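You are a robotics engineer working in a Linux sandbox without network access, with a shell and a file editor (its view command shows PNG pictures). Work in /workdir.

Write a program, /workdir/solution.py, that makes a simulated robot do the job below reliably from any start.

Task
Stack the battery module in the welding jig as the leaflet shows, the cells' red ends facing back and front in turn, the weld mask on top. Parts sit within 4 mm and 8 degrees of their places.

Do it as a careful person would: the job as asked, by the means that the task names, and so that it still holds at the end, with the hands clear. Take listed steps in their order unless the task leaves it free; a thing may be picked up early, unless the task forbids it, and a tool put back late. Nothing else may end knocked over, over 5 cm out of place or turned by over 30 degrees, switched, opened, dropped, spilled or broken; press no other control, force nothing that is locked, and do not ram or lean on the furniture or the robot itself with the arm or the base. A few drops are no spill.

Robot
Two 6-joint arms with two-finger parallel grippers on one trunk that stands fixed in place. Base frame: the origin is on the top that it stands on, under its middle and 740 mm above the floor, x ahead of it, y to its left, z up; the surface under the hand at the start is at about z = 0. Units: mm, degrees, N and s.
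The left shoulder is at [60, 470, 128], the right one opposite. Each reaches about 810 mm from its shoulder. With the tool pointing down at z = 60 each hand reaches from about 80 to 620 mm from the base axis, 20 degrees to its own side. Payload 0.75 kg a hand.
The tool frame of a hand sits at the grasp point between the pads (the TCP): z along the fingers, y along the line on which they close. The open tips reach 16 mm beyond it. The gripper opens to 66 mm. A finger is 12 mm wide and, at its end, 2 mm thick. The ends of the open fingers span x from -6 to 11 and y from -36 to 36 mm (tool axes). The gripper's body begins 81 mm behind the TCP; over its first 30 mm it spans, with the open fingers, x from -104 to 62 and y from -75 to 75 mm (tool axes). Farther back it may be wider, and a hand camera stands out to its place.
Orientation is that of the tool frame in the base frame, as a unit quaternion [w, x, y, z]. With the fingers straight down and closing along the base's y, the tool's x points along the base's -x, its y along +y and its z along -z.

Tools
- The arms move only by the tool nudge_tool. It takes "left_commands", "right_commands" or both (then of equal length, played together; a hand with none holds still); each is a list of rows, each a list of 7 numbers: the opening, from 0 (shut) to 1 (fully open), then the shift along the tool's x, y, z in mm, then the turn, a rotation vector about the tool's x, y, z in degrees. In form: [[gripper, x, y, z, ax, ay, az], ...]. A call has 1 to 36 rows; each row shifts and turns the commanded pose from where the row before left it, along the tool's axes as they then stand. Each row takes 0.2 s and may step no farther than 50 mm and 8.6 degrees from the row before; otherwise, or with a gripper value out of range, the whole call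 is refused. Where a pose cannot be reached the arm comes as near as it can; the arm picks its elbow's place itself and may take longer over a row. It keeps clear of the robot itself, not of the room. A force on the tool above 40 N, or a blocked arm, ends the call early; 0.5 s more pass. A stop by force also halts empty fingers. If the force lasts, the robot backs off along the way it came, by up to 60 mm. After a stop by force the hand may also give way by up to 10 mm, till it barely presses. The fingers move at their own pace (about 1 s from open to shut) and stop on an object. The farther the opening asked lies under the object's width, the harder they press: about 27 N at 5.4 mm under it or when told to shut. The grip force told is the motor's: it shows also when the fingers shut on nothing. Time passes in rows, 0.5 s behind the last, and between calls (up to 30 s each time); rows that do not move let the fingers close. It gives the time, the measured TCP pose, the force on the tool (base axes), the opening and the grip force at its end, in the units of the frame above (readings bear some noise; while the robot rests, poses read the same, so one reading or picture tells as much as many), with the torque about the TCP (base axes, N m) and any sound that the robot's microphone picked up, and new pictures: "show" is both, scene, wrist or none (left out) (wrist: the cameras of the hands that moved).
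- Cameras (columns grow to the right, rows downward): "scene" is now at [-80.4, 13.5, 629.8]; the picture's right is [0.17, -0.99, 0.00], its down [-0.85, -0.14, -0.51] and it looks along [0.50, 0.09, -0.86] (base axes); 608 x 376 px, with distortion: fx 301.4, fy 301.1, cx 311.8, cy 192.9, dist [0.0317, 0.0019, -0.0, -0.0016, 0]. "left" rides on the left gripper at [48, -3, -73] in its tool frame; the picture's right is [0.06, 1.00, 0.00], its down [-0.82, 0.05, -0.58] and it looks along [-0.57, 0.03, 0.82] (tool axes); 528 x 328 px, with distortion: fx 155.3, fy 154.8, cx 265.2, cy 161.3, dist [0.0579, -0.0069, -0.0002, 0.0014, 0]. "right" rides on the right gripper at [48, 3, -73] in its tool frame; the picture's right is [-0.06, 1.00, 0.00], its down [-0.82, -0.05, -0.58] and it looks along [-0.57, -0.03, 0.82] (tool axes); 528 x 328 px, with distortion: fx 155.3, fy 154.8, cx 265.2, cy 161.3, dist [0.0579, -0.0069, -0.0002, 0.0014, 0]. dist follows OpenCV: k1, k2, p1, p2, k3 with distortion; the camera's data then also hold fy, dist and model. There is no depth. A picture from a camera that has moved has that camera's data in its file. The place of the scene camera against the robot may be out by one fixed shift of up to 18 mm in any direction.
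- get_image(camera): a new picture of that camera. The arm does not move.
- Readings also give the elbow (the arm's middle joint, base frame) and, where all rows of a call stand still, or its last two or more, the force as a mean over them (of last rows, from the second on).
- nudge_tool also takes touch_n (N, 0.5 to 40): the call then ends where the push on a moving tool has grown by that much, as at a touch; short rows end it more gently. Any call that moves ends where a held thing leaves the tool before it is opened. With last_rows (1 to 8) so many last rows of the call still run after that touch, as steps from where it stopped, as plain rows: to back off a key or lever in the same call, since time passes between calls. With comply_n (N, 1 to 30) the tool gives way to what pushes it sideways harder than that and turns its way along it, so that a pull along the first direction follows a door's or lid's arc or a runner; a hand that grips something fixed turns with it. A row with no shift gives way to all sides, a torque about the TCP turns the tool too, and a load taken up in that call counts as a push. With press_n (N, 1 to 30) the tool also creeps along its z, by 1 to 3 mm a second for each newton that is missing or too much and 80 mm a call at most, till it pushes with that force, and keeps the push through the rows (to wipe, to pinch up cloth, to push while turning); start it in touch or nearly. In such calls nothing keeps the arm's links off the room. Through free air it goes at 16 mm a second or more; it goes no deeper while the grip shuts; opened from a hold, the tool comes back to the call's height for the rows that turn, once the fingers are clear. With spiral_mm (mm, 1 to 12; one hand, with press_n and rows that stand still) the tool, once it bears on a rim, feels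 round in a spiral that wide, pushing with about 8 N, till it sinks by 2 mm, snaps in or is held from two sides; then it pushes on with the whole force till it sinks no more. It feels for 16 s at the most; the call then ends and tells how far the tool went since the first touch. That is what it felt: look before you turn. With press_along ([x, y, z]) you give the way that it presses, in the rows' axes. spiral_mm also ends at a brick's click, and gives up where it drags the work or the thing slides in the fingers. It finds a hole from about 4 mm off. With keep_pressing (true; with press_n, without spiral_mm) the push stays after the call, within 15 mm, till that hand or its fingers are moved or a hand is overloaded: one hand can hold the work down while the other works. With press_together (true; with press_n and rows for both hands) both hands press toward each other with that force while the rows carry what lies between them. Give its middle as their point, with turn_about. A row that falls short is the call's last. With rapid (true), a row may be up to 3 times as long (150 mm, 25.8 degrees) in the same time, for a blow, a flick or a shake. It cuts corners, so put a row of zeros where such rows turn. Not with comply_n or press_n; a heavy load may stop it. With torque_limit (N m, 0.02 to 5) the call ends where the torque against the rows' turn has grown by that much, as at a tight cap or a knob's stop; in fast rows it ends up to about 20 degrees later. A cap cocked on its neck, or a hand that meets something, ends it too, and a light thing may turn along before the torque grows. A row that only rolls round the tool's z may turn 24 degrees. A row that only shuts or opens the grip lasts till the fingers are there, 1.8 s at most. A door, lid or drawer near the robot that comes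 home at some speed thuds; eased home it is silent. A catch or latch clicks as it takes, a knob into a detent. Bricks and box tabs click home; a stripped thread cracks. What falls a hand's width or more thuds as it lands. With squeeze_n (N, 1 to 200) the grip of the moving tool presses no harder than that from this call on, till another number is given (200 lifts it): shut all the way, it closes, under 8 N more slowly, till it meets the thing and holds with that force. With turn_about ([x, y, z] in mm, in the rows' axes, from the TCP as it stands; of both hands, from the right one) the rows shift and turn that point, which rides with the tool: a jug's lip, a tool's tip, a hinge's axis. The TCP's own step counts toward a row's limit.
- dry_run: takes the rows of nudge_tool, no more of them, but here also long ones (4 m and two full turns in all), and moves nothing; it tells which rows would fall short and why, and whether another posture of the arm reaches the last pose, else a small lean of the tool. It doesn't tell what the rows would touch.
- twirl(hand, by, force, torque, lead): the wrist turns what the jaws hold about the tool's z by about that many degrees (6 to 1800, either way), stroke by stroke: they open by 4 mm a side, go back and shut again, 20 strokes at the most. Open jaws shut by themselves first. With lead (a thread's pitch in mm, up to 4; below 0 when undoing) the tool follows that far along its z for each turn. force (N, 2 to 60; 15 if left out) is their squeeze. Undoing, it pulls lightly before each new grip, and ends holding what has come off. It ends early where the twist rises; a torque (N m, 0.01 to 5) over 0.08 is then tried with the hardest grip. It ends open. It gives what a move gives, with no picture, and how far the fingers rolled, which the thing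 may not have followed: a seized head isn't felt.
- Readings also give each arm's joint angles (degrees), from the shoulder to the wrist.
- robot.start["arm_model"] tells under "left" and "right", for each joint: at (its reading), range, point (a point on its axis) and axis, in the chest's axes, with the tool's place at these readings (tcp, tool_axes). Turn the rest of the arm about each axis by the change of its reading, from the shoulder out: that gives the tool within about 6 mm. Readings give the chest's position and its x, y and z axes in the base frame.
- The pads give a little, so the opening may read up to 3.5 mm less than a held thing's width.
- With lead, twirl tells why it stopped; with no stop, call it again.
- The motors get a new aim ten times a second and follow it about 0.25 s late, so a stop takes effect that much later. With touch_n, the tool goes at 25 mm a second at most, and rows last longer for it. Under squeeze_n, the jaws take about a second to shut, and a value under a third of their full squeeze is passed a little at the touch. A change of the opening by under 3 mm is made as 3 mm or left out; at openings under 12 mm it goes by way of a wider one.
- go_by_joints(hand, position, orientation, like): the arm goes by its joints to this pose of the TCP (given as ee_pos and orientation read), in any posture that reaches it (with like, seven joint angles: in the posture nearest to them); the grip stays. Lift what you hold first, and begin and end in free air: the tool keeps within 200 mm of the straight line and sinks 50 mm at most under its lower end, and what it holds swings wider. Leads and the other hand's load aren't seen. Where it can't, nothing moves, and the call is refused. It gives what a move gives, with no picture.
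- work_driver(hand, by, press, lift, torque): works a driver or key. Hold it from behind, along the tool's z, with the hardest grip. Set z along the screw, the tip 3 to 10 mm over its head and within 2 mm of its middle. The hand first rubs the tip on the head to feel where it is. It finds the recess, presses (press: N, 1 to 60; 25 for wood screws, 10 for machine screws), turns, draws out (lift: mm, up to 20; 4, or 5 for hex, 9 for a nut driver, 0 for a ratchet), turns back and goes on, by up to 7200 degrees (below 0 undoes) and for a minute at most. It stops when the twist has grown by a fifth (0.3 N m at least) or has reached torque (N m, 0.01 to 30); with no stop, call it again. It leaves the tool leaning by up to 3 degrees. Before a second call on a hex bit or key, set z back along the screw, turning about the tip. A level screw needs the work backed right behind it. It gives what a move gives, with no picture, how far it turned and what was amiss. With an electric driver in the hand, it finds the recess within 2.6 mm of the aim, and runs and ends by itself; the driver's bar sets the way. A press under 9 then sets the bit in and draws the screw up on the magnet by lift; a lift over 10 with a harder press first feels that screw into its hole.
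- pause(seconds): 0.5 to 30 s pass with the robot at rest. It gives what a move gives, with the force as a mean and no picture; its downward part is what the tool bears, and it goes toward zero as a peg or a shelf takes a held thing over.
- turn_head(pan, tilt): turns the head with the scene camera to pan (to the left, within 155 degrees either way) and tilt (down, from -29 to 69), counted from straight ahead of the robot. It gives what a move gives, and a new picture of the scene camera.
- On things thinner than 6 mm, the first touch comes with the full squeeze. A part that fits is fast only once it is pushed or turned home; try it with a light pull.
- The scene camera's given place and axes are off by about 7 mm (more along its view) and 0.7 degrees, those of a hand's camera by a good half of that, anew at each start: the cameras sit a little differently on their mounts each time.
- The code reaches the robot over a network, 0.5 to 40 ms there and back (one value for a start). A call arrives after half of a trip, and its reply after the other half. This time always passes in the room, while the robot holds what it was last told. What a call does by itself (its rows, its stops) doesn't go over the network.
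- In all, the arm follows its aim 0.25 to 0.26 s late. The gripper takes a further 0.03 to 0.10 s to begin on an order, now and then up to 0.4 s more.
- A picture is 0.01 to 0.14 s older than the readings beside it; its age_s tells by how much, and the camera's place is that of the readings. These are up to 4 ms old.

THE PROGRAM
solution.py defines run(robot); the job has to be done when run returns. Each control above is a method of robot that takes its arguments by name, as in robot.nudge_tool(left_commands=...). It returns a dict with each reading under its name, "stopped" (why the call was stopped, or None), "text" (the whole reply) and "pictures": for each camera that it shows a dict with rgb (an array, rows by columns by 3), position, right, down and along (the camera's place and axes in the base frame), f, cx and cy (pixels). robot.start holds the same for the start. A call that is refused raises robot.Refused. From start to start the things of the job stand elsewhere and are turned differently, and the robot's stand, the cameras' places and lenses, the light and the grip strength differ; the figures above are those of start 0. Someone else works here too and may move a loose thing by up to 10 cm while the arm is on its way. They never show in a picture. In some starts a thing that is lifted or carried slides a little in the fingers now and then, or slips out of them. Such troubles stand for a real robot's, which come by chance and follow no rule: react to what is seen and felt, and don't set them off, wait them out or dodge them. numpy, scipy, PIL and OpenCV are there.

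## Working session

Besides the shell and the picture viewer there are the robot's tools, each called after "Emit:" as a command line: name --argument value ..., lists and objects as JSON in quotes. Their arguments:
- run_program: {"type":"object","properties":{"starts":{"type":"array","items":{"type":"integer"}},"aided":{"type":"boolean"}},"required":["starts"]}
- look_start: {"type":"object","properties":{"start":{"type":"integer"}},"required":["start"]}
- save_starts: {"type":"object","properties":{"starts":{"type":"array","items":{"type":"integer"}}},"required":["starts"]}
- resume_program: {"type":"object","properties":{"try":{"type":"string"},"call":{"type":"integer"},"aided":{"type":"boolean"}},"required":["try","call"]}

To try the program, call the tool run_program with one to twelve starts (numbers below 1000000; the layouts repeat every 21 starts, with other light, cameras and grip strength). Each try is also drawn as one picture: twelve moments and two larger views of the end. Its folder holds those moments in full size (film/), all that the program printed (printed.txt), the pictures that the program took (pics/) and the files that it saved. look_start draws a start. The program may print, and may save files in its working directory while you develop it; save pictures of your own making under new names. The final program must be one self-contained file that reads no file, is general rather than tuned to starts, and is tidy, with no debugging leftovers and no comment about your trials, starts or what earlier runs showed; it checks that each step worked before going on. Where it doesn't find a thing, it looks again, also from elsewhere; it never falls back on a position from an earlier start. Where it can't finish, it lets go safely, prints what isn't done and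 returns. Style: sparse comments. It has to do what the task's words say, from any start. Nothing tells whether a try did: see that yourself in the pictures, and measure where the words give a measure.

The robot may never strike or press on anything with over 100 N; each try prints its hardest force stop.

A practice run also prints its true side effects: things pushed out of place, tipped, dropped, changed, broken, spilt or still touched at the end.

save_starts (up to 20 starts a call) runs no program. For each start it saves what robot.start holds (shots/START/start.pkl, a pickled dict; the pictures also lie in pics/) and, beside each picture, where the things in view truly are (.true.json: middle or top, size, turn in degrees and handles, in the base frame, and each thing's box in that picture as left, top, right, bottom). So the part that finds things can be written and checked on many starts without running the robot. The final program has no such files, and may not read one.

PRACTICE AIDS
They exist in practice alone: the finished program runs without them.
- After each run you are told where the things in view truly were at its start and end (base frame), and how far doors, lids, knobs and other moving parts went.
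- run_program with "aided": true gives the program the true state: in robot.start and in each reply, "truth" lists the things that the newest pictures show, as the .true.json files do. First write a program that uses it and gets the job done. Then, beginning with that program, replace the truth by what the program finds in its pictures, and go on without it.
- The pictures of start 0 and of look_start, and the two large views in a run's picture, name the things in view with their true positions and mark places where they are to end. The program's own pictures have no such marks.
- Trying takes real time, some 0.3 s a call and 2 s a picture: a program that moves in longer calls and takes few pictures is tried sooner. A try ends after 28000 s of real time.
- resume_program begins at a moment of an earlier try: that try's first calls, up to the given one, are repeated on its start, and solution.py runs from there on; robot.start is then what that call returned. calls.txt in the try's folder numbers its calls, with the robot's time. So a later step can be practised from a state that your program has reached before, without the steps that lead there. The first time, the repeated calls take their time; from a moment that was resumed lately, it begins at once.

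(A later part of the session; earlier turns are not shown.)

Emit:
run_program --starts '[110,111,112,113,114,115,116,117,118,119,120,121]'

```text
start 110: the program ran to its end; ended at 3771 s after 1449 calls; force stops 0; side effects: none; picture: runs/040_start110/film.png
truly, at the start (base frame, mm): small battery cell middle [341.0, 343.0, 65.0], turned -93.0 degrees; small battery cell middle [337.0, 281.0, 65.0], turned -93.0 degrees; small battery cell middle [333.0, 219.0, 65.0], turned -93.0 degrees; small battery cell middle [445.0, 337.0, 65.0], turned -93.0 degrees; small battery cell middle [441.0, 275.0, 65.0], turned -93.0 degrees; small battery cell middle [437.0, 213.0, 65.0], turned -93.0 degrees; insulating plate middle [397.0, -176.0, 57.0], turned -90.0 degrees; insulating plate middle [397.0, -212.0, 57.0], turned -90.0 degrees; insulating plate middle [397.0, -248.0, 57.0], turned -90.0 degrees; insulating plate middle [397.0, -284.0, 57.0], turned -90.0 degrees; insulating plate middle [397.0, -320.0, 57.0], turned -90.0 degrees; link carrier middle [113.0, -260.0, 7.0], turned -85.0 degrees; cell link middle [442.0, 50.0, 8.0], turned 142.0 degrees; cell link middle [132.0, 114.0, 8.0], turned -99.0 degrees; cell link middle [382.0, -35.0, 8.0], turned 141.0 degrees; cell link middle [418.0, -102.0, 8.0], turned -51.0 degrees
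truly, at the end (base frame, mm): small battery cell middle [247.0, 101.0, 72.0], turned -90.0 degrees; small battery cell middle [248.0, 36.0, 72.0], turned -90.0 degrees; small battery cell middle [248.0, -28.0, 72.0], turned -90.0 degrees; small battery cell middle [248.0, 68.0, 72.0], turned 90.0 degrees; small battery cell middle [248.0, 4.0, 72.0], turned 90.0 degrees; small battery cell middle [248.0, -61.0, 72.0], turned 90.0 degrees; insulating plate middle [248.0, -45.0, 63.0], turned -90.0 degrees; insulating plate middle [248.0, -12.0, 63.0], turned -90.0 degrees; insulating plate middle [248.0, 20.0, 63.0], turned -90.0 degrees; insulating plate middle [248.0, 52.0, 63.0], turned 90.0 degrees; insulating plate middle [248.0, 84.0, 63.0], turned -90.0 degrees; link carrier middle [203.0, -242.0, 10.0], turned 128.0 degrees; cell link middle [442.0, 50.0, 8.0], turned 142.0 degrees; cell link middle [132.0, 114.0, 8.0], turned -99.0 degrees; cell link middle [382.0, -35.0, 8.0], turned 141.0 degrees; cell link middle [418.0, -102.0, 8.0], turned -51.0 degrees
failed ['carrier', 'mask'] {'carrier': 0, 'mask': 1}
calls 1449 wall 5544 cpu 1244

start 111: the program ran to its end; ended at 3382 s after 1533 calls; force stops 0; side effects: none; picture: runs/040_start111/film.png
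truly, at the start (base frame, mm): small battery cell middle [318.0, 311.0, 65.0], turned -85.0 degrees; small battery cell middle [323.0, 249.0, 65.0], turned -85.0 degrees; small battery cell middle [328.0, 187.0, 65.0], turned -85.0 degrees; small battery cell middle [421.0, 320.0, 65.0], turned -85.0 degrees; small battery cell middle [427.0, 258.0, 65.0], turned -85.0 degrees; small battery cell middle [432.0, 196.0, 65.0], turned -85.0 degrees; insulating plate middle [408.0, -236.0, 57.0], turned -77.0 degrees; insulating plate middle [416.0, -271.0, 57.0], turned -77.0 degrees; insulating plate middle [424.0, -306.0, 57.0], turned -77.0 degrees; insulating plate middle [431.0, -341.0, 57.0], turned -77.0 degrees; insulating plate middle [439.0, -376.0, 57.0], turned -77.0 degrees; link carrier middle [61.0, -275.0, 7.0], turned 88.0 degrees; cell link middle [146.0, -80.0, 8.0], turned -151.0 degrees; cell link middle [383.0, -18.0, 8.0], turned -57.0 degrees; cell link middle [345.0, -135.0, 8.0], turned -80.0 degrees; cell link middle [354.0, -552.0, 8.0], turned -128.0 degrees
truly, at the end (base frame, mm): small battery cell middle [248.0, 50.0, 72.0], turned -90.0 degrees; small battery cell middle [248.0, -14.0, 72.0], turned -90.0 degrees; small battery cell middle [248.0, 19.0, 72.0], turned 90.0 degrees; small battery cell middle [248.0, -79.0, 72.0], turned -90.0 degrees; small battery cell middle [248.0, -47.0, 72.0], turned 90.0 degrees; small battery cell middle [248.0, -111.0, 72.0], turned 90.0 degrees; insulating plate middle [248.0, -94.0, 63.0], turned -90.0 degrees; insulating plate middle [248.0, -62.0, 63.0], turned -90.0 degrees; insulating plate middle [248.0, -30.0, 63.0], turned -90.0 degrees; insulating plate middle [249.0, 2.0,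 63.0], turned -90.0 degrees; insulating plate middle [247.0, 34.0, 63.0], turned 90.0 degrees; link carrier middle [49.0, -66.0, 7.0], turned -78.0 degrees; cell link middle [146.0, -80.0, 8.0], turned -151.0 degrees; cell link middle [383.0, -18.0, 8.0], turned -57.0 degrees; cell link middle [345.0, -135.0, 8.0], turned -80.0 degrees; cell link middle [354.0, -552.0, 8.0], turned -128.0 degrees
failed ['carrier'] {'carrier': 1, 'mask': 0}
calls 1533 wall 4970 cpu 961

start 112: the program ran to its end; ended at 2961 s after 1441 calls; force stops 0; side effects: none; picture: runs/040_start112/film.png
truly, at the start (base frame, mm): small battery cell middle [318.0, 434.0, 65.0], turned -91.0 degrees; small battery cell middle [317.0, 372.0, 65.0], turned -91.0 degrees; small battery cell middle [317.0, 310.0, 65.0], turned -91.0 degrees; small battery cell middle [422.0, 433.0, 65.0], turned -91.0 degrees; small battery cell middle [421.0, 371.0, 65.0], turned -91.0 degrees; small battery cell middle [421.0, 309.0, 65.0], turned -91.0 degrees; insulating plate middle [416.0, -117.0, 57.0], turned -85.0 degrees; insulating plate middle [419.0, -153.0, 57.0], turned -85.0 degrees; insulating plate middle [422.0, -189.0, 57.0], turned -85.0 degrees; insulating plate middle [426.0, -224.0, 57.0], turned -85.0 degrees; insulating plate middle [429.0, -260.0, 57.0], turned -85.0 degrees; link carrier middle [51.0, -242.0, 7.0], turned -98.0 degrees; cell link middle [400.0, -1.0, 8.0], turned 92.0 degrees; cell link middle [375.0, -446.0, 8.0], turned 170.0 degrees; cell link middle [389.0, 80.0, 8.0], turned 148.0 degrees; cell link middle [250.0, -163.0, 8.0], turned -36.0 degrees
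truly, at the end (base frame, mm): small battery cell middle [249.0, 150.0, 72.0], turned -90.0 degrees; small battery cell middle [248.0, 86.0, 72.0], turned -90.0 degrees; small battery cell middle [248.0, 21.0, 72.0], turned -90.0 degrees; small battery cell middle [248.0, 117.0, 72.0], turned 90.0 degrees; small battery cell middle [248.0, 53.0, 72.0], turned 90.0 degrees; small battery cell middle [248.0, -10.0, 72.0], turned 90.0 degrees; insulating plate middle [247.0, 5.0, 63.0], turned -90.0 degrees; insulating plate middle [248.0, 38.0, 63.0], turned 90.0 degrees; insulating plate middle [247.0, 70.0, 63.0], turned -90.0 degrees; insulating plate middle [249.0, 102.0, 63.0], turned -90.0 degrees; insulating plate middle [248.0, 134.0, 63.0], turned -90.0 degrees; link carrier middle [133.0, 64.0, 7.0], turned -104.0 degrees; cell link middle [460.0, -34.0, 8.0], turned 99.0 degrees; cell link middle [375.0, -446.0, 8.0], turned 170.0 degrees; cell link middle [250.0, -163.0, 8.0], turned -36.0 degrees; cell link middle [189.0, -224.0, 8.0], turned -135.0 degrees
failed ['carrier', 'mask'] {'carrier': 1, 'mask': 2}
calls 1441 wall 4115 cpu 628

start 113: the program ran to its end; ended at 2471 s after 1232 calls; force stops 0; side effects: none; picture: runs/040_start113/film.png
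truly, at the start (base frame, mm): small battery cell middle [320.0, 443.0, 65.0], turned -93.0 degrees; small battery cell middle [317.0, 381.0, 65.0], turned -93.0 degrees; small battery cell middle [314.0, 319.0, 65.0], turned -93.0 degrees; small battery cell middle [424.0, 438.0, 65.0], turned -93.0 degrees; small battery cell middle [421.0, 376.0, 65.0], turned -93.0 degrees; small battery cell middle [418.0, 314.0, 65.0], turned -93.0 degrees; insulating plate middle [362.0, -179.0, 57.0], turned -71.0 degrees; insulating plate middle [374.0, -213.0, 57.0], turned -71.0 degrees; insulating plate middle [385.0, -247.0, 57.0], turned -71.0 degrees; insulating plate middle [397.0, -281.0, 57.0], turned -71.0 degrees; insulating plate middle [409.0, -315.0, 57.0], turned -71.0 degrees; link carrier middle [213.0, -335.0, 7.0], turned 88.0 degrees; cell link middle [383.0, 76.0, 8.0], turned -180.0 degrees; cell link middle [417.0, 21.0, 8.0], turned 103.0 degrees; cell link middle [426.0, -393.0, 8.0], turned 164.0 degrees; cell link middle [357.0, -31.0, 8.0], turned 30.0 degrees
truly, at the end (base frame, mm): small battery cell middle [249.0, 150.0, 72.0], turned -90.0 degrees; small battery cell middle [248.0, 85.0, 72.0], turned -90.0 degrees; small battery cell middle [247.0, 22.0, 72.0], turned -90.0 degrees; small battery cell middle [248.0, 118.0, 72.0], turned 90.0 degrees; small battery cell middle [248.0, 53.0, 72.0], turned 90.0 degrees; small battery cell middle [248.0, -10.0, 72.0], turned 90.0 degrees; insulating plate middle [247.0, 70.0, 63.0], turned -90.0 degrees; insulating plate middle [248.0, 102.0, 63.0], turned -90.0 degrees; insulating plate middle [248.0, 134.0, 63.0], turned -90.0 degrees; link carrier middle [248.0, 70.0, 127.0], turned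 -90.0 degrees; cell link middle [230.0, 102.0, 132.0], turned 90.0 degrees; cell link middle [266.0, 7.0, 132.0], turned -89.0 degrees; cell link middle [229.0, 38.0, 132.0], turned -91.0 degrees; cell link middle [265.0, 70.0, 132.0], turned 91.0 degrees; black end lug middle [230.0, 166.0, 132.0], turned -90.0 degrees; red end lug middle [230.0, -25.0, 132.0], turned -90.0 degrees
failed [] {'carrier': 0, 'mask': 2}
calls 1232 wall 3708 cpu 486

start 114: the program ran to its end; ended at 2606 s after 1585 calls; force stops 0; side effects: none; picture: runs/040_start114/film.png
truly, at the start (base frame, mm): small battery cell middle [225.0, 396.0, 65.0], turned -88.0 degrees; small battery cell middle [227.0, 334.0, 65.0], turned -88.0 degrees; small battery cell middle [229.0, 272.0, 65.0], turned -88.0 degrees; small battery cell middle [329.0, 399.0, 65.0], turned -88.0 degrees; small battery cell middle [331.0, 337.0, 65.0], turned -88.0 degrees; small battery cell middle [332.0, 276.0, 65.0], turned -88.0 degrees; insulating plate middle [308.0, -212.0, 57.0], turned -90.0 degrees; insulating plate middle [308.0, -248.0, 57.0], turned -90.0 degrees; insulating plate middle [308.0, -284.0, 57.0], turned -90.0 degrees; insulating plate middle [309.0, -320.0, 57.0], turned -90.0 degrees; insulating plate middle [309.0, -356.0, 57.0], turned -90.0 degrees; link carrier middle [275.0, -476.0, 7.0], turned -12.0 degrees; cell link middle [265.0, 60.0, 8.0], turned 44.0 degrees; cell link middle [426.0, -323.0, 8.0], turned -147.0 degrees; cell link middle [212.0, -189.0, 8.0], turned 103.0 degrees; cell link middle [52.0, -201.0, 8.0], turned 102.0 degrees
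truly, at the end (base frame, mm): small battery cell middle [149.0, -28.0, 72.0], turned -90.0 degrees; small battery cell middle [148.0, 4.0, 72.0], turned 90.0 degrees; small battery cell middle [148.0, 101.0, 72.0], turned -90.0 degrees; small battery cell middle [148.0, 36.0, 72.0], turned -89.0 degrees; small battery cell middle [148.0, 69.0, 72.0], turned 91.0 degrees; small battery cell middle [148.0, -61.0, 72.0], turned 90.0 degrees; insulating plate middle [147.0, -44.0, 63.0], turned -90.0 degrees; insulating plate middle [148.0, 53.0, 63.0], turned 90.0 degrees; insulating plate middle [148.0, 85.0, 63.0], turned -90.0 degrees; link carrier middle [148.0, 21.0, 127.0], turned -90.0 degrees; cell link middle [166.0, 86.0, 132.0], turned 90.0 degrees; cell link middle [130.0, 52.0, 132.0], turned 93.0 degrees; black end lug middle [129.0, 116.0, 132.0], turned -90.0 degrees; red end lug middle [130.0, -76.0, 132.0], turned -90.0 degrees; weld mask middle [148.0, 20.0, 148.0], turned -90.0 degrees; foam cell tray middle [276.0, 337.0, 11.0], turned -88.0 degrees
failed [] {'carrier': 0, 'mask': 2}
calls 1585 wall 3961 cpu 548

start 115: the program ran to its end; ended at 2937 s after 1425 calls; force stops 0; side effects: none; picture: runs/040_start115/film.png
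truly, at the start (base frame, mm): small battery cell middle [313.0, 336.0, 65.0], turned -81.0 degrees; small battery cell middle [323.0, 275.0, 65.0], turned -81.0 degrees; small battery cell middle [333.0, 214.0, 65.0], turned -81.0 degrees; small battery cell middle [415.0, 353.0, 65.0], turned -81.0 degrees; small battery cell middle [425.0, 292.0, 65.0], turned -81.0 degrees; small battery cell middle [435.0, 231.0, 65.0], turned -81.0 degrees; insulating plate middle [390.0, -200.0, 57.0], turned -87.0 degrees; insulating plate middle [392.0, -236.0, 57.0], turned -87.0 degrees; insulating plate middle [393.0, -272.0, 57.0], turned -87.0 degrees; insulating plate middle [395.0, -308.0, 57.0], turned -87.0 degrees; insulating plate middle [396.0, -343.0, 57.0], turned -87.0 degrees; link carrier middle [189.0, -308.0, 7.0], turned -10.0 degrees; cell link middle [364.0, 52.0, 8.0], turned -104.0 degrees; cell link middle [86.0, -169.0, 8.0], turned 58.0 degrees; cell link middle [426.0, 65.0, 8.0], turned -35.0 degrees; cell link middle [433.0, -464.0, 8.0], turned 40.0 degrees
truly, at the end (base frame, mm): small battery cell middle [248.0, 51.0, 72.0], turned -90.0 degrees; small battery cell middle [249.0, -14.0, 72.0], turned -90.0 degrees; small battery cell middle [248.0, -78.0, 72.0], turned -90.0 degrees; small battery cell middle [248.0, 19.0, 72.0], turned 90.0 degrees; small battery cell middle [249.0, -110.0, 72.0], turned 90.0 degrees; small battery cell middle [248.0, -47.0, 72.0], turned 90.0 degrees; insulating plate middle [249.0, -94.0, 63.0], turned -90.0 degrees; insulating plate middle [247.0, -62.0, 63.0], turned -90.0 degrees; insulating plate middle [248.0, -30.0, 63.0], turned -90.0 degrees; insulating plate middle [249.0, 2.0, 63.0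], turned -90.0 degrees; insulating plate middle [249.0, 35.0, 63.0], turned 90.0 degrees; link carrier middle [210.0, -231.0, 7.0], turned -30.0 degrees; cell link middle [364.0, 52.0, 8.0], turned -104.0 degrees; cell link middle [86.0, -169.0, 8.0], turned 58.0 degrees; cell link middle [426.0, 65.0, 8.0], turned -35.0 degrees; cell link middle [433.0, -464.0, 8.0], turned 40.0 degrees
failed ['carrier', 'mask'] {'carrier': 1, 'mask': 2}
calls 1425 wall 4167 cpu 704

start 116: the program ran to its end; ended at 2516 s after 1662 calls; force stops 1, the hardest at 43 N; side effects: none; picture: runs/040_start116/film.png
truly, at the start (base frame, mm): small battery cell middle [319.0, 343.0, 65.0], turned -86.0 degrees; small battery cell middle [324.0, 281.0, 65.0], turned -86.0 degrees; small battery cell middle [328.0, 220.0, 65.0], turned -86.0 degrees; small battery cell middle [423.0, 351.0, 65.0], turned -86.0 degrees; small battery cell middle [428.0, 289.0, 65.0], turned -86.0 degrees; small battery cell middle [432.0, 227.0, 65.0], turned -86.0 degrees; insulating plate middle [409.0, -234.0, 57.0], turned -92.0 degrees; insulating plate middle [408.0, -270.0, 57.0], turned -92.0 degrees; insulating plate middle [406.0, -306.0, 57.0], turned -92.0 degrees; insulating plate middle [405.0, -342.0, 57.0], turned -92.0 degrees; insulating plate middle [404.0, -378.0, 57.0], turned -92.0 degrees; link carrier middle [272.0, -459.0, 7.0], turned 88.0 degrees; cell link middle [336.0, -30.0, 8.0], turned 105.0 degrees; cell link middle [373.0, -154.0, 8.0], turned 58.0 degrees; cell link middle [396.0, -478.0, 8.0], turned 27.0 degrees; cell link middle [483.0, -282.0, 8.0], turned -78.0 degrees
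truly, at the end (base frame, mm): small battery cell middle [248.0, 51.0, 72.0], turned -90.0 degrees; small battery cell middle [248.0, -13.0, 72.0], turned -90.0 degrees; small battery cell middle [248.0, -78.0, 72.0], turned -90.0 degrees; small battery cell middle [248.0, 19.0, 72.0], turned 90.0 degrees; small battery cell middle [248.0, -46.0, 72.0], turned 90.0 degrees; small battery cell middle [248.0, -111.0, 72.0], turned 90.0 degrees; insulating plate middle [248.0, -94.0, 63.0], turned 90.0 degrees; insulating plate middle [249.0, -62.0, 63.0], turned 90.0 degrees; insulating plate middle [249.0, -30.0, 63.0], turned 90.0 degrees; insulating plate middle [247.0, 35.0, 63.0], turned 90.0 degrees; link carrier middle [248.0, -30.0, 127.0], turned -90.0 degrees; cell link middle [230.0, 2.0, 132.0], turned -90.0 degrees; cell link middle [267.0, 36.0, 132.0], turned -90.0 degrees; cell link middle [231.0, -62.0, 132.0], turned -90.0 degrees; black end lug middle [231.0, 66.0, 132.0], turned -90.0 degrees; red end lug middle [230.0, -126.0, 132.0], turned 90.0 degrees
failed [] {'carrier': 0, 'mask': 0}
calls 1662 wall 3738 cpu 482

start 117: the program ran to its end; ended at 3770 s after 1520 calls; force stops 0; side effects: mod mask is still touched; picture: runs/040_start117/film.png
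truly, at the start (base frame, mm): small battery cell middle [337.0, 312.0, 65.0], turned -91.0 degrees; small battery cell middle [336.0, 250.0, 65.0], turned -91.0 degrees; small battery cell middle [335.0, 188.0, 65.0], turned -91.0 degrees; small battery cell middle [441.0, 311.0, 65.0], turned -91.0 degrees; small battery cell middle [440.0, 249.0, 65.0], turned -91.0 degrees; small battery cell middle [439.0, 187.0, 65.0], turned -91.0 degrees; insulating plate middle [366.0, -181.0, 57.0], turned -85.0 degrees; insulating plate middle [369.0, -217.0, 57.0], turned -85.0 degrees; insulating plate middle [372.0, -253.0, 57.0], turned -85.0 degrees; insulating plate middle [375.0, -289.0, 57.0], turned -85.0 degrees; insulating plate middle [378.0, -325.0, 57.0], turned -85.0 degrees; link carrier middle [63.0, -252.0, 7.0], turned 117.0 degrees; cell link middle [355.0, -432.0, 8.0], turned 165.0 degrees; cell link middle [464.0, -411.0, 8.0], turned 176.0 degrees; cell link middle [457.0, -117.0, 8.0], turned -121.0 degrees; cell link middle [357.0, -66.0, 8.0], turned -157.0 degrees
truly, at the end (base frame, mm): small battery cell middle [248.0, 51.0, 72.0], turned -90.0 degrees; small battery cell middle [249.0, -13.0, 72.0], turned -90.0 degrees; small battery cell middle [248.0, -78.0, 72.0], turned -90.0 degrees; small battery cell middle [248.0, 19.0, 72.0], turned 91.0 degrees; small battery cell middle [249.0, -47.0, 72.0], turned 90.0 degrees; small battery cell middle [248.0, -111.0, 72.0], turned 90.0 degrees; insulating plate middle [247.0, -94.0, 63.0], turned -90.0 degrees; insulating plate middle [247.0, -63.0, 63.0], turned -90.0 degrees; insulating plate middle [249.0, -30.0, 63.0], turned -90.0 degrees; insulating plate middle [248.0, 2.0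, 63.0], turned -90.0 degrees; insulating plate middle [247.0, 35.0, 63.0], turned -90.0 degrees; link carrier middle [112.0, -55.0, 67.0], turned -6.0 degrees; cell link middle [355.0, -432.0, 8.0], turned 165.0 degrees; cell link middle [464.0, -411.0, 8.0], turned 176.0 degrees; cell link middle [457.0, -117.0, 8.0], turned -121.0 degrees; cell link middle [357.0, -66.0, 8.0], turned -157.0 degrees
failed ['carrier', 'mask'] {'carrier': 1, 'mask': 0}
calls 1520 wall 5668 cpu 961

start 118: the program ran to its end; ended at 3382 s after 1633 calls; force stops 0; side effects: none; picture: runs/040_start118/film.png
truly, at the start (base frame, mm): small battery cell middle [331.0, 413.0, 65.0], turned -92.0 degrees; small battery cell middle [329.0, 351.0, 65.0], turned -92.0 degrees; small battery cell middle [327.0, 289.0, 65.0], turned -92.0 degrees; small battery cell middle [435.0, 409.0, 65.0], turned -92.0 degrees; small battery cell middle [433.0, 347.0, 65.0], turned -92.0 degrees; small battery cell middle [431.0, 285.0, 65.0], turned -92.0 degrees; insulating plate middle [291.0, -166.0, 57.0], turned -72.0 degrees; insulating plate middle [303.0, -200.0, 57.0], turned -72.0 degrees; insulating plate middle [314.0, -234.0, 57.0], turned -72.0 degrees; insulating plate middle [325.0, -268.0, 57.0], turned -72.0 degrees; insulating plate middle [336.0, -303.0, 57.0], turned -72.0 degrees; link carrier middle [66.0, -233.0, 7.0], turned 76.0 degrees; cell link middle [392.0, 172.0, 8.0], turned 90.0 degrees; cell link middle [434.0, -344.0, 8.0], turned -155.0 degrees; cell link middle [430.0, 115.0, 8.0], turned 20.0 degrees; cell link middle [354.0, -42.0, 8.0], turned 31.0 degrees
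truly, at the end (base frame, mm): small battery cell middle [248.0, 150.0, 72.0], turned -90.0 degrees; small battery cell middle [247.0, 86.0, 72.0], turned -90.0 degrees; small battery cell middle [248.0, 22.0, 72.0], turned -90.0 degrees; small battery cell middle [248.0, 118.0, 72.0], turned 90.0 degrees; small battery cell middle [248.0, 54.0, 72.0], turned 90.0 degrees; small battery cell middle [248.0, -11.0, 72.0], turned 91.0 degrees; insulating plate middle [248.0, 38.0, 63.0], turned 90.0 degrees; insulating plate middle [249.0, 70.0, 63.0], turned 90.0 degrees; insulating plate middle [247.0, 102.0, 63.0], turned -90.0 degrees; insulating plate middle [248.0, 135.0, 63.0], turned -90.0 degrees; link carrier middle [248.0, 70.0, 127.0], turned -90.0 degrees; cell link middle [265.0, 134.0, 132.0], turned 90.0 degrees; cell link middle [230.0, 38.0, 132.0], turned -90.0 degrees; cell link middle [265.0, 69.0, 132.0], turned -89.0 degrees; cell link middle [230.0, 101.0, 132.0], turned -90.0 degrees; cell link middle [266.0, 6.0, 132.0], turned -91.0 degrees
failed ['mask'] {'carrier': 0, 'mask': 2}
calls 1633 wall 4665 cpu 753

start 119: the program ran to its end; ended at 4235 s after 1907 calls; force stops 0; side effects: none; picture: runs/040_start119/film.png
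truly, at the start (base frame, mm): small battery cell middle [290.0, 382.0, 65.0], turned -92.0 degrees; small battery cell middle [288.0, 320.0, 65.0], turned -92.0 degrees; small battery cell middle [286.0, 258.0, 65.0], turned -92.0 degrees; small battery cell middle [394.0, 379.0, 65.0], turned -92.0 degrees; small battery cell middle [392.0, 317.0, 65.0], turned -92.0 degrees; small battery cell middle [390.0, 255.0, 65.0], turned -92.0 degrees; insulating plate middle [407.0, -261.0, 57.0], turned -97.0 degrees; insulating plate middle [403.0, -297.0, 57.0], turned -97.0 degrees; insulating plate middle [398.0, -333.0, 57.0], turned -97.0 degrees; insulating plate middle [393.0, -368.0, 57.0], turned -97.0 degrees; insulating plate middle [389.0, -404.0, 57.0], turned -97.0 degrees; link carrier middle [230.0, -324.0, 7.0], turned -91.0 degrees; cell link middle [56.0, -179.0, 8.0], turned -104.0 degrees; cell link middle [305.0, -259.0, 8.0], turned -81.0 degrees; cell link middle [382.0, -22.0, 8.0], turned 81.0 degrees; cell link middle [86.0, -309.0, 8.0], turned -119.0 degrees
truly, at the end (base frame, mm): small battery cell middle [248.0, 51.0, 72.0], turned -90.0 degrees; small battery cell middle [248.0, -13.0, 72.0], turned -90.0 degrees; small battery cell middle [248.0, -79.0, 72.0], turned -90.0 degrees; small battery cell middle [248.0, 19.0, 72.0], turned 90.0 degrees; small battery cell middle [248.0, -46.0, 72.0], turned 90.0 degrees; small battery cell middle [248.0, -111.0, 72.0], turned 90.0 degrees; insulating plate middle [248.0, -95.0, 63.0], turned 90.0 degrees; insulating plate middle [248.0, -62.0, 63.0], turned 90.0 degrees; insulating plate middle [248.0, -30.0, 63.0], turned 90.0 degrees; insulating plate middle [248.0, 2.0, 63.0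], turned 90.0 degrees; insulating plate middle [248.0, 34.0, 63.0], turned -90.0 degrees; link carrier middle [249.0, -30.0, 127.0], turned -90.0 degrees; cell link middle [266.0, -29.0, 132.0], turned 90.0 degrees; cell link middle [267.0, -95.0, 132.0], turned -91.0 degrees; cell link middle [230.0, -62.0, 132.0], turned -91.0 degrees; cell link middle [266.0, 34.0, 132.0], turned -89.0 degrees
failed ['mask'] {'carrier': 0, 'mask': 2}
calls 1907 wall 5808 cpu 1149

start 120: the program ran to its end; ended at 2326 s after 1541 calls; force stops 0; side effects: none; picture: runs/040_start120/film.png
truly, at the start (base frame, mm): small battery cell middle [326.0, 315.0, 65.0], turned -93.0 degrees; small battery cell middle [322.0, 253.0, 65.0], turned -93.0 degrees; small battery cell middle [319.0, 191.0, 65.0], turned -93.0 degrees; small battery cell middle [430.0, 309.0, 65.0], turned -93.0 degrees; small battery cell middle [426.0, 247.0, 65.0], turned -93.0 degrees; small battery cell middle [423.0, 185.0, 65.0], turned -93.0 degrees; insulating plate middle [403.0, -237.0, 57.0], turned -90.0 degrees; insulating plate middle [403.0, -273.0, 57.0], turned -90.0 degrees; insulating plate middle [403.0, -309.0, 57.0], turned -90.0 degrees; insulating plate middle [403.0, -345.0, 57.0], turned -90.0 degrees; insulating plate middle [403.0, -381.0, 57.0], turned -90.0 degrees; link carrier middle [234.0, -326.0, 7.0], turned -78.0 degrees; cell link middle [10.0, -171.0, 8.0], turned -97.0 degrees; cell link middle [489.0, -284.0, 8.0], turned 118.0 degrees; cell link middle [366.0, -45.0, 8.0], turned -103.0 degrees; cell link middle [368.0, -151.0, 8.0], turned -80.0 degrees
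truly, at the end (base frame, mm): small battery cell middle [248.0, 51.0, 72.0], turned -90.0 degrees; small battery cell middle [248.0, -78.0, 72.0], turned -90.0 degrees; small battery cell middle [249.0, -14.0, 72.0], turned -90.0 degrees; small battery cell middle [248.0, 18.0, 72.0], turned 90.0 degrees; small battery cell middle [248.0, -45.0, 72.0], turned 90.0 degrees; small battery cell middle [248.0, -111.0, 72.0], turned 90.0 degrees; insulating plate middle [248.0, -94.0, 63.0], turned 90.0 degrees; insulating plate middle [248.0, -62.0, 63.0], turned 90.0 degrees; insulating plate middle [249.0, -30.0, 63.0], turned 90.0 degrees; insulating plate middle [248.0, 34.0, 63.0], turned 90.0 degrees; link carrier middle [248.0, -30.0, 127.0], turned -90.0 degrees; cell link middle [231.0, -62.0, 132.0], turned -91.0 degrees; cell link middle [266.0, -94.0, 132.0], turned 90.0 degrees; cell link middle [231.0, 2.0, 132.0], turned 91.0 degrees; black end lug middle [231.0, 67.0, 132.0], turned -90.0 degrees; red end lug middle [230.0, -126.0, 132.0], turned -90.0 degrees
failed [] {'carrier': 0, 'mask': 0}
calls 1541 wall 3366 cpu 423

start 121: the program ran to its end; ended at 2360 s after 1487 calls; force stops 0; side effects: none; picture: runs/040_start121/film.png
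truly, at the start (base frame, mm): small battery cell middle [321.0, 390.0, 65.0], turned -94.0 degrees; small battery cell middle [317.0, 328.0, 65.0], turned -94.0 degrees; small battery cell middle [313.0, 267.0, 65.0], turned -94.0 degrees; small battery cell middle [425.0, 383.0, 65.0], turned -94.0 degrees; small battery cell middle [421.0, 322.0, 65.0], turned -94.0 degrees; small battery cell middle [417.0, 260.0, 65.0], turned -94.0 degrees; insulating plate middle [405.0, -209.0, 57.0], turned -84.0 degrees; insulating plate middle [409.0, -245.0, 57.0], turned -84.0 degrees; insulating plate middle [413.0, -281.0, 57.0], turned -84.0 degrees; insulating plate middle [417.0, -317.0, 57.0], turned -84.0 degrees; insulating plate middle [421.0, -352.0, 57.0], turned -84.0 degrees; link carrier middle [257.0, -304.0, 7.0], turned -102.0 degrees; cell link middle [354.0, 22.0, 8.0], turned -164.0 degrees; cell link middle [355.0, -24.0, 8.0], turned 176.0 degrees; cell link middle [345.0, 131.0, 8.0], turned 34.0 degrees; cell link middle [162.0, -236.0, 8.0], turned -103.0 degrees
truly, at the end (base frame, mm): small battery cell middle [248.0, 101.0, 72.0], turned -90.0 degrees; small battery cell middle [248.0, 36.0, 72.0], turned -90.0 degrees; small battery cell middle [249.0, -28.0, 72.0], turned -90.0 degrees; small battery cell middle [248.0, 68.0, 72.0], turned 90.0 degrees; small battery cell middle [248.0, 5.0, 72.0], turned 90.0 degrees; small battery cell middle [248.0, -60.0, 72.0], turned 90.0 degrees; insulating plate middle [248.0, -44.0, 63.0], turned -90.0 degrees; insulating plate middle [249.0, -12.0, 63.0], turned -90.0 degrees; insulating plate middle [248.0, 52.0, 63.0], turned 90.0 degrees; insulating plate middle [248.0, 84.0, 63.0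], turned -90.0 degrees; link carrier middle [248.0, 21.0, 127.0], turned -90.0 degrees; cell link middle [231.0, 52.0, 132.0], turned -90.0 degrees; cell link middle [231.0, -12.0, 132.0], turned -89.0 degrees; black end lug middle [231.0, 116.0, 132.0], turned -90.0 degrees; red end lug middle [230.0, -76.0, 132.0], turned 91.0 degrees; weld mask middle [248.0, 21.0, 148.0], turned 90.0 degrees
failed [] {'carrier': 0, 'mask': 0}
calls 1487 wall 3351 cpu 381
```

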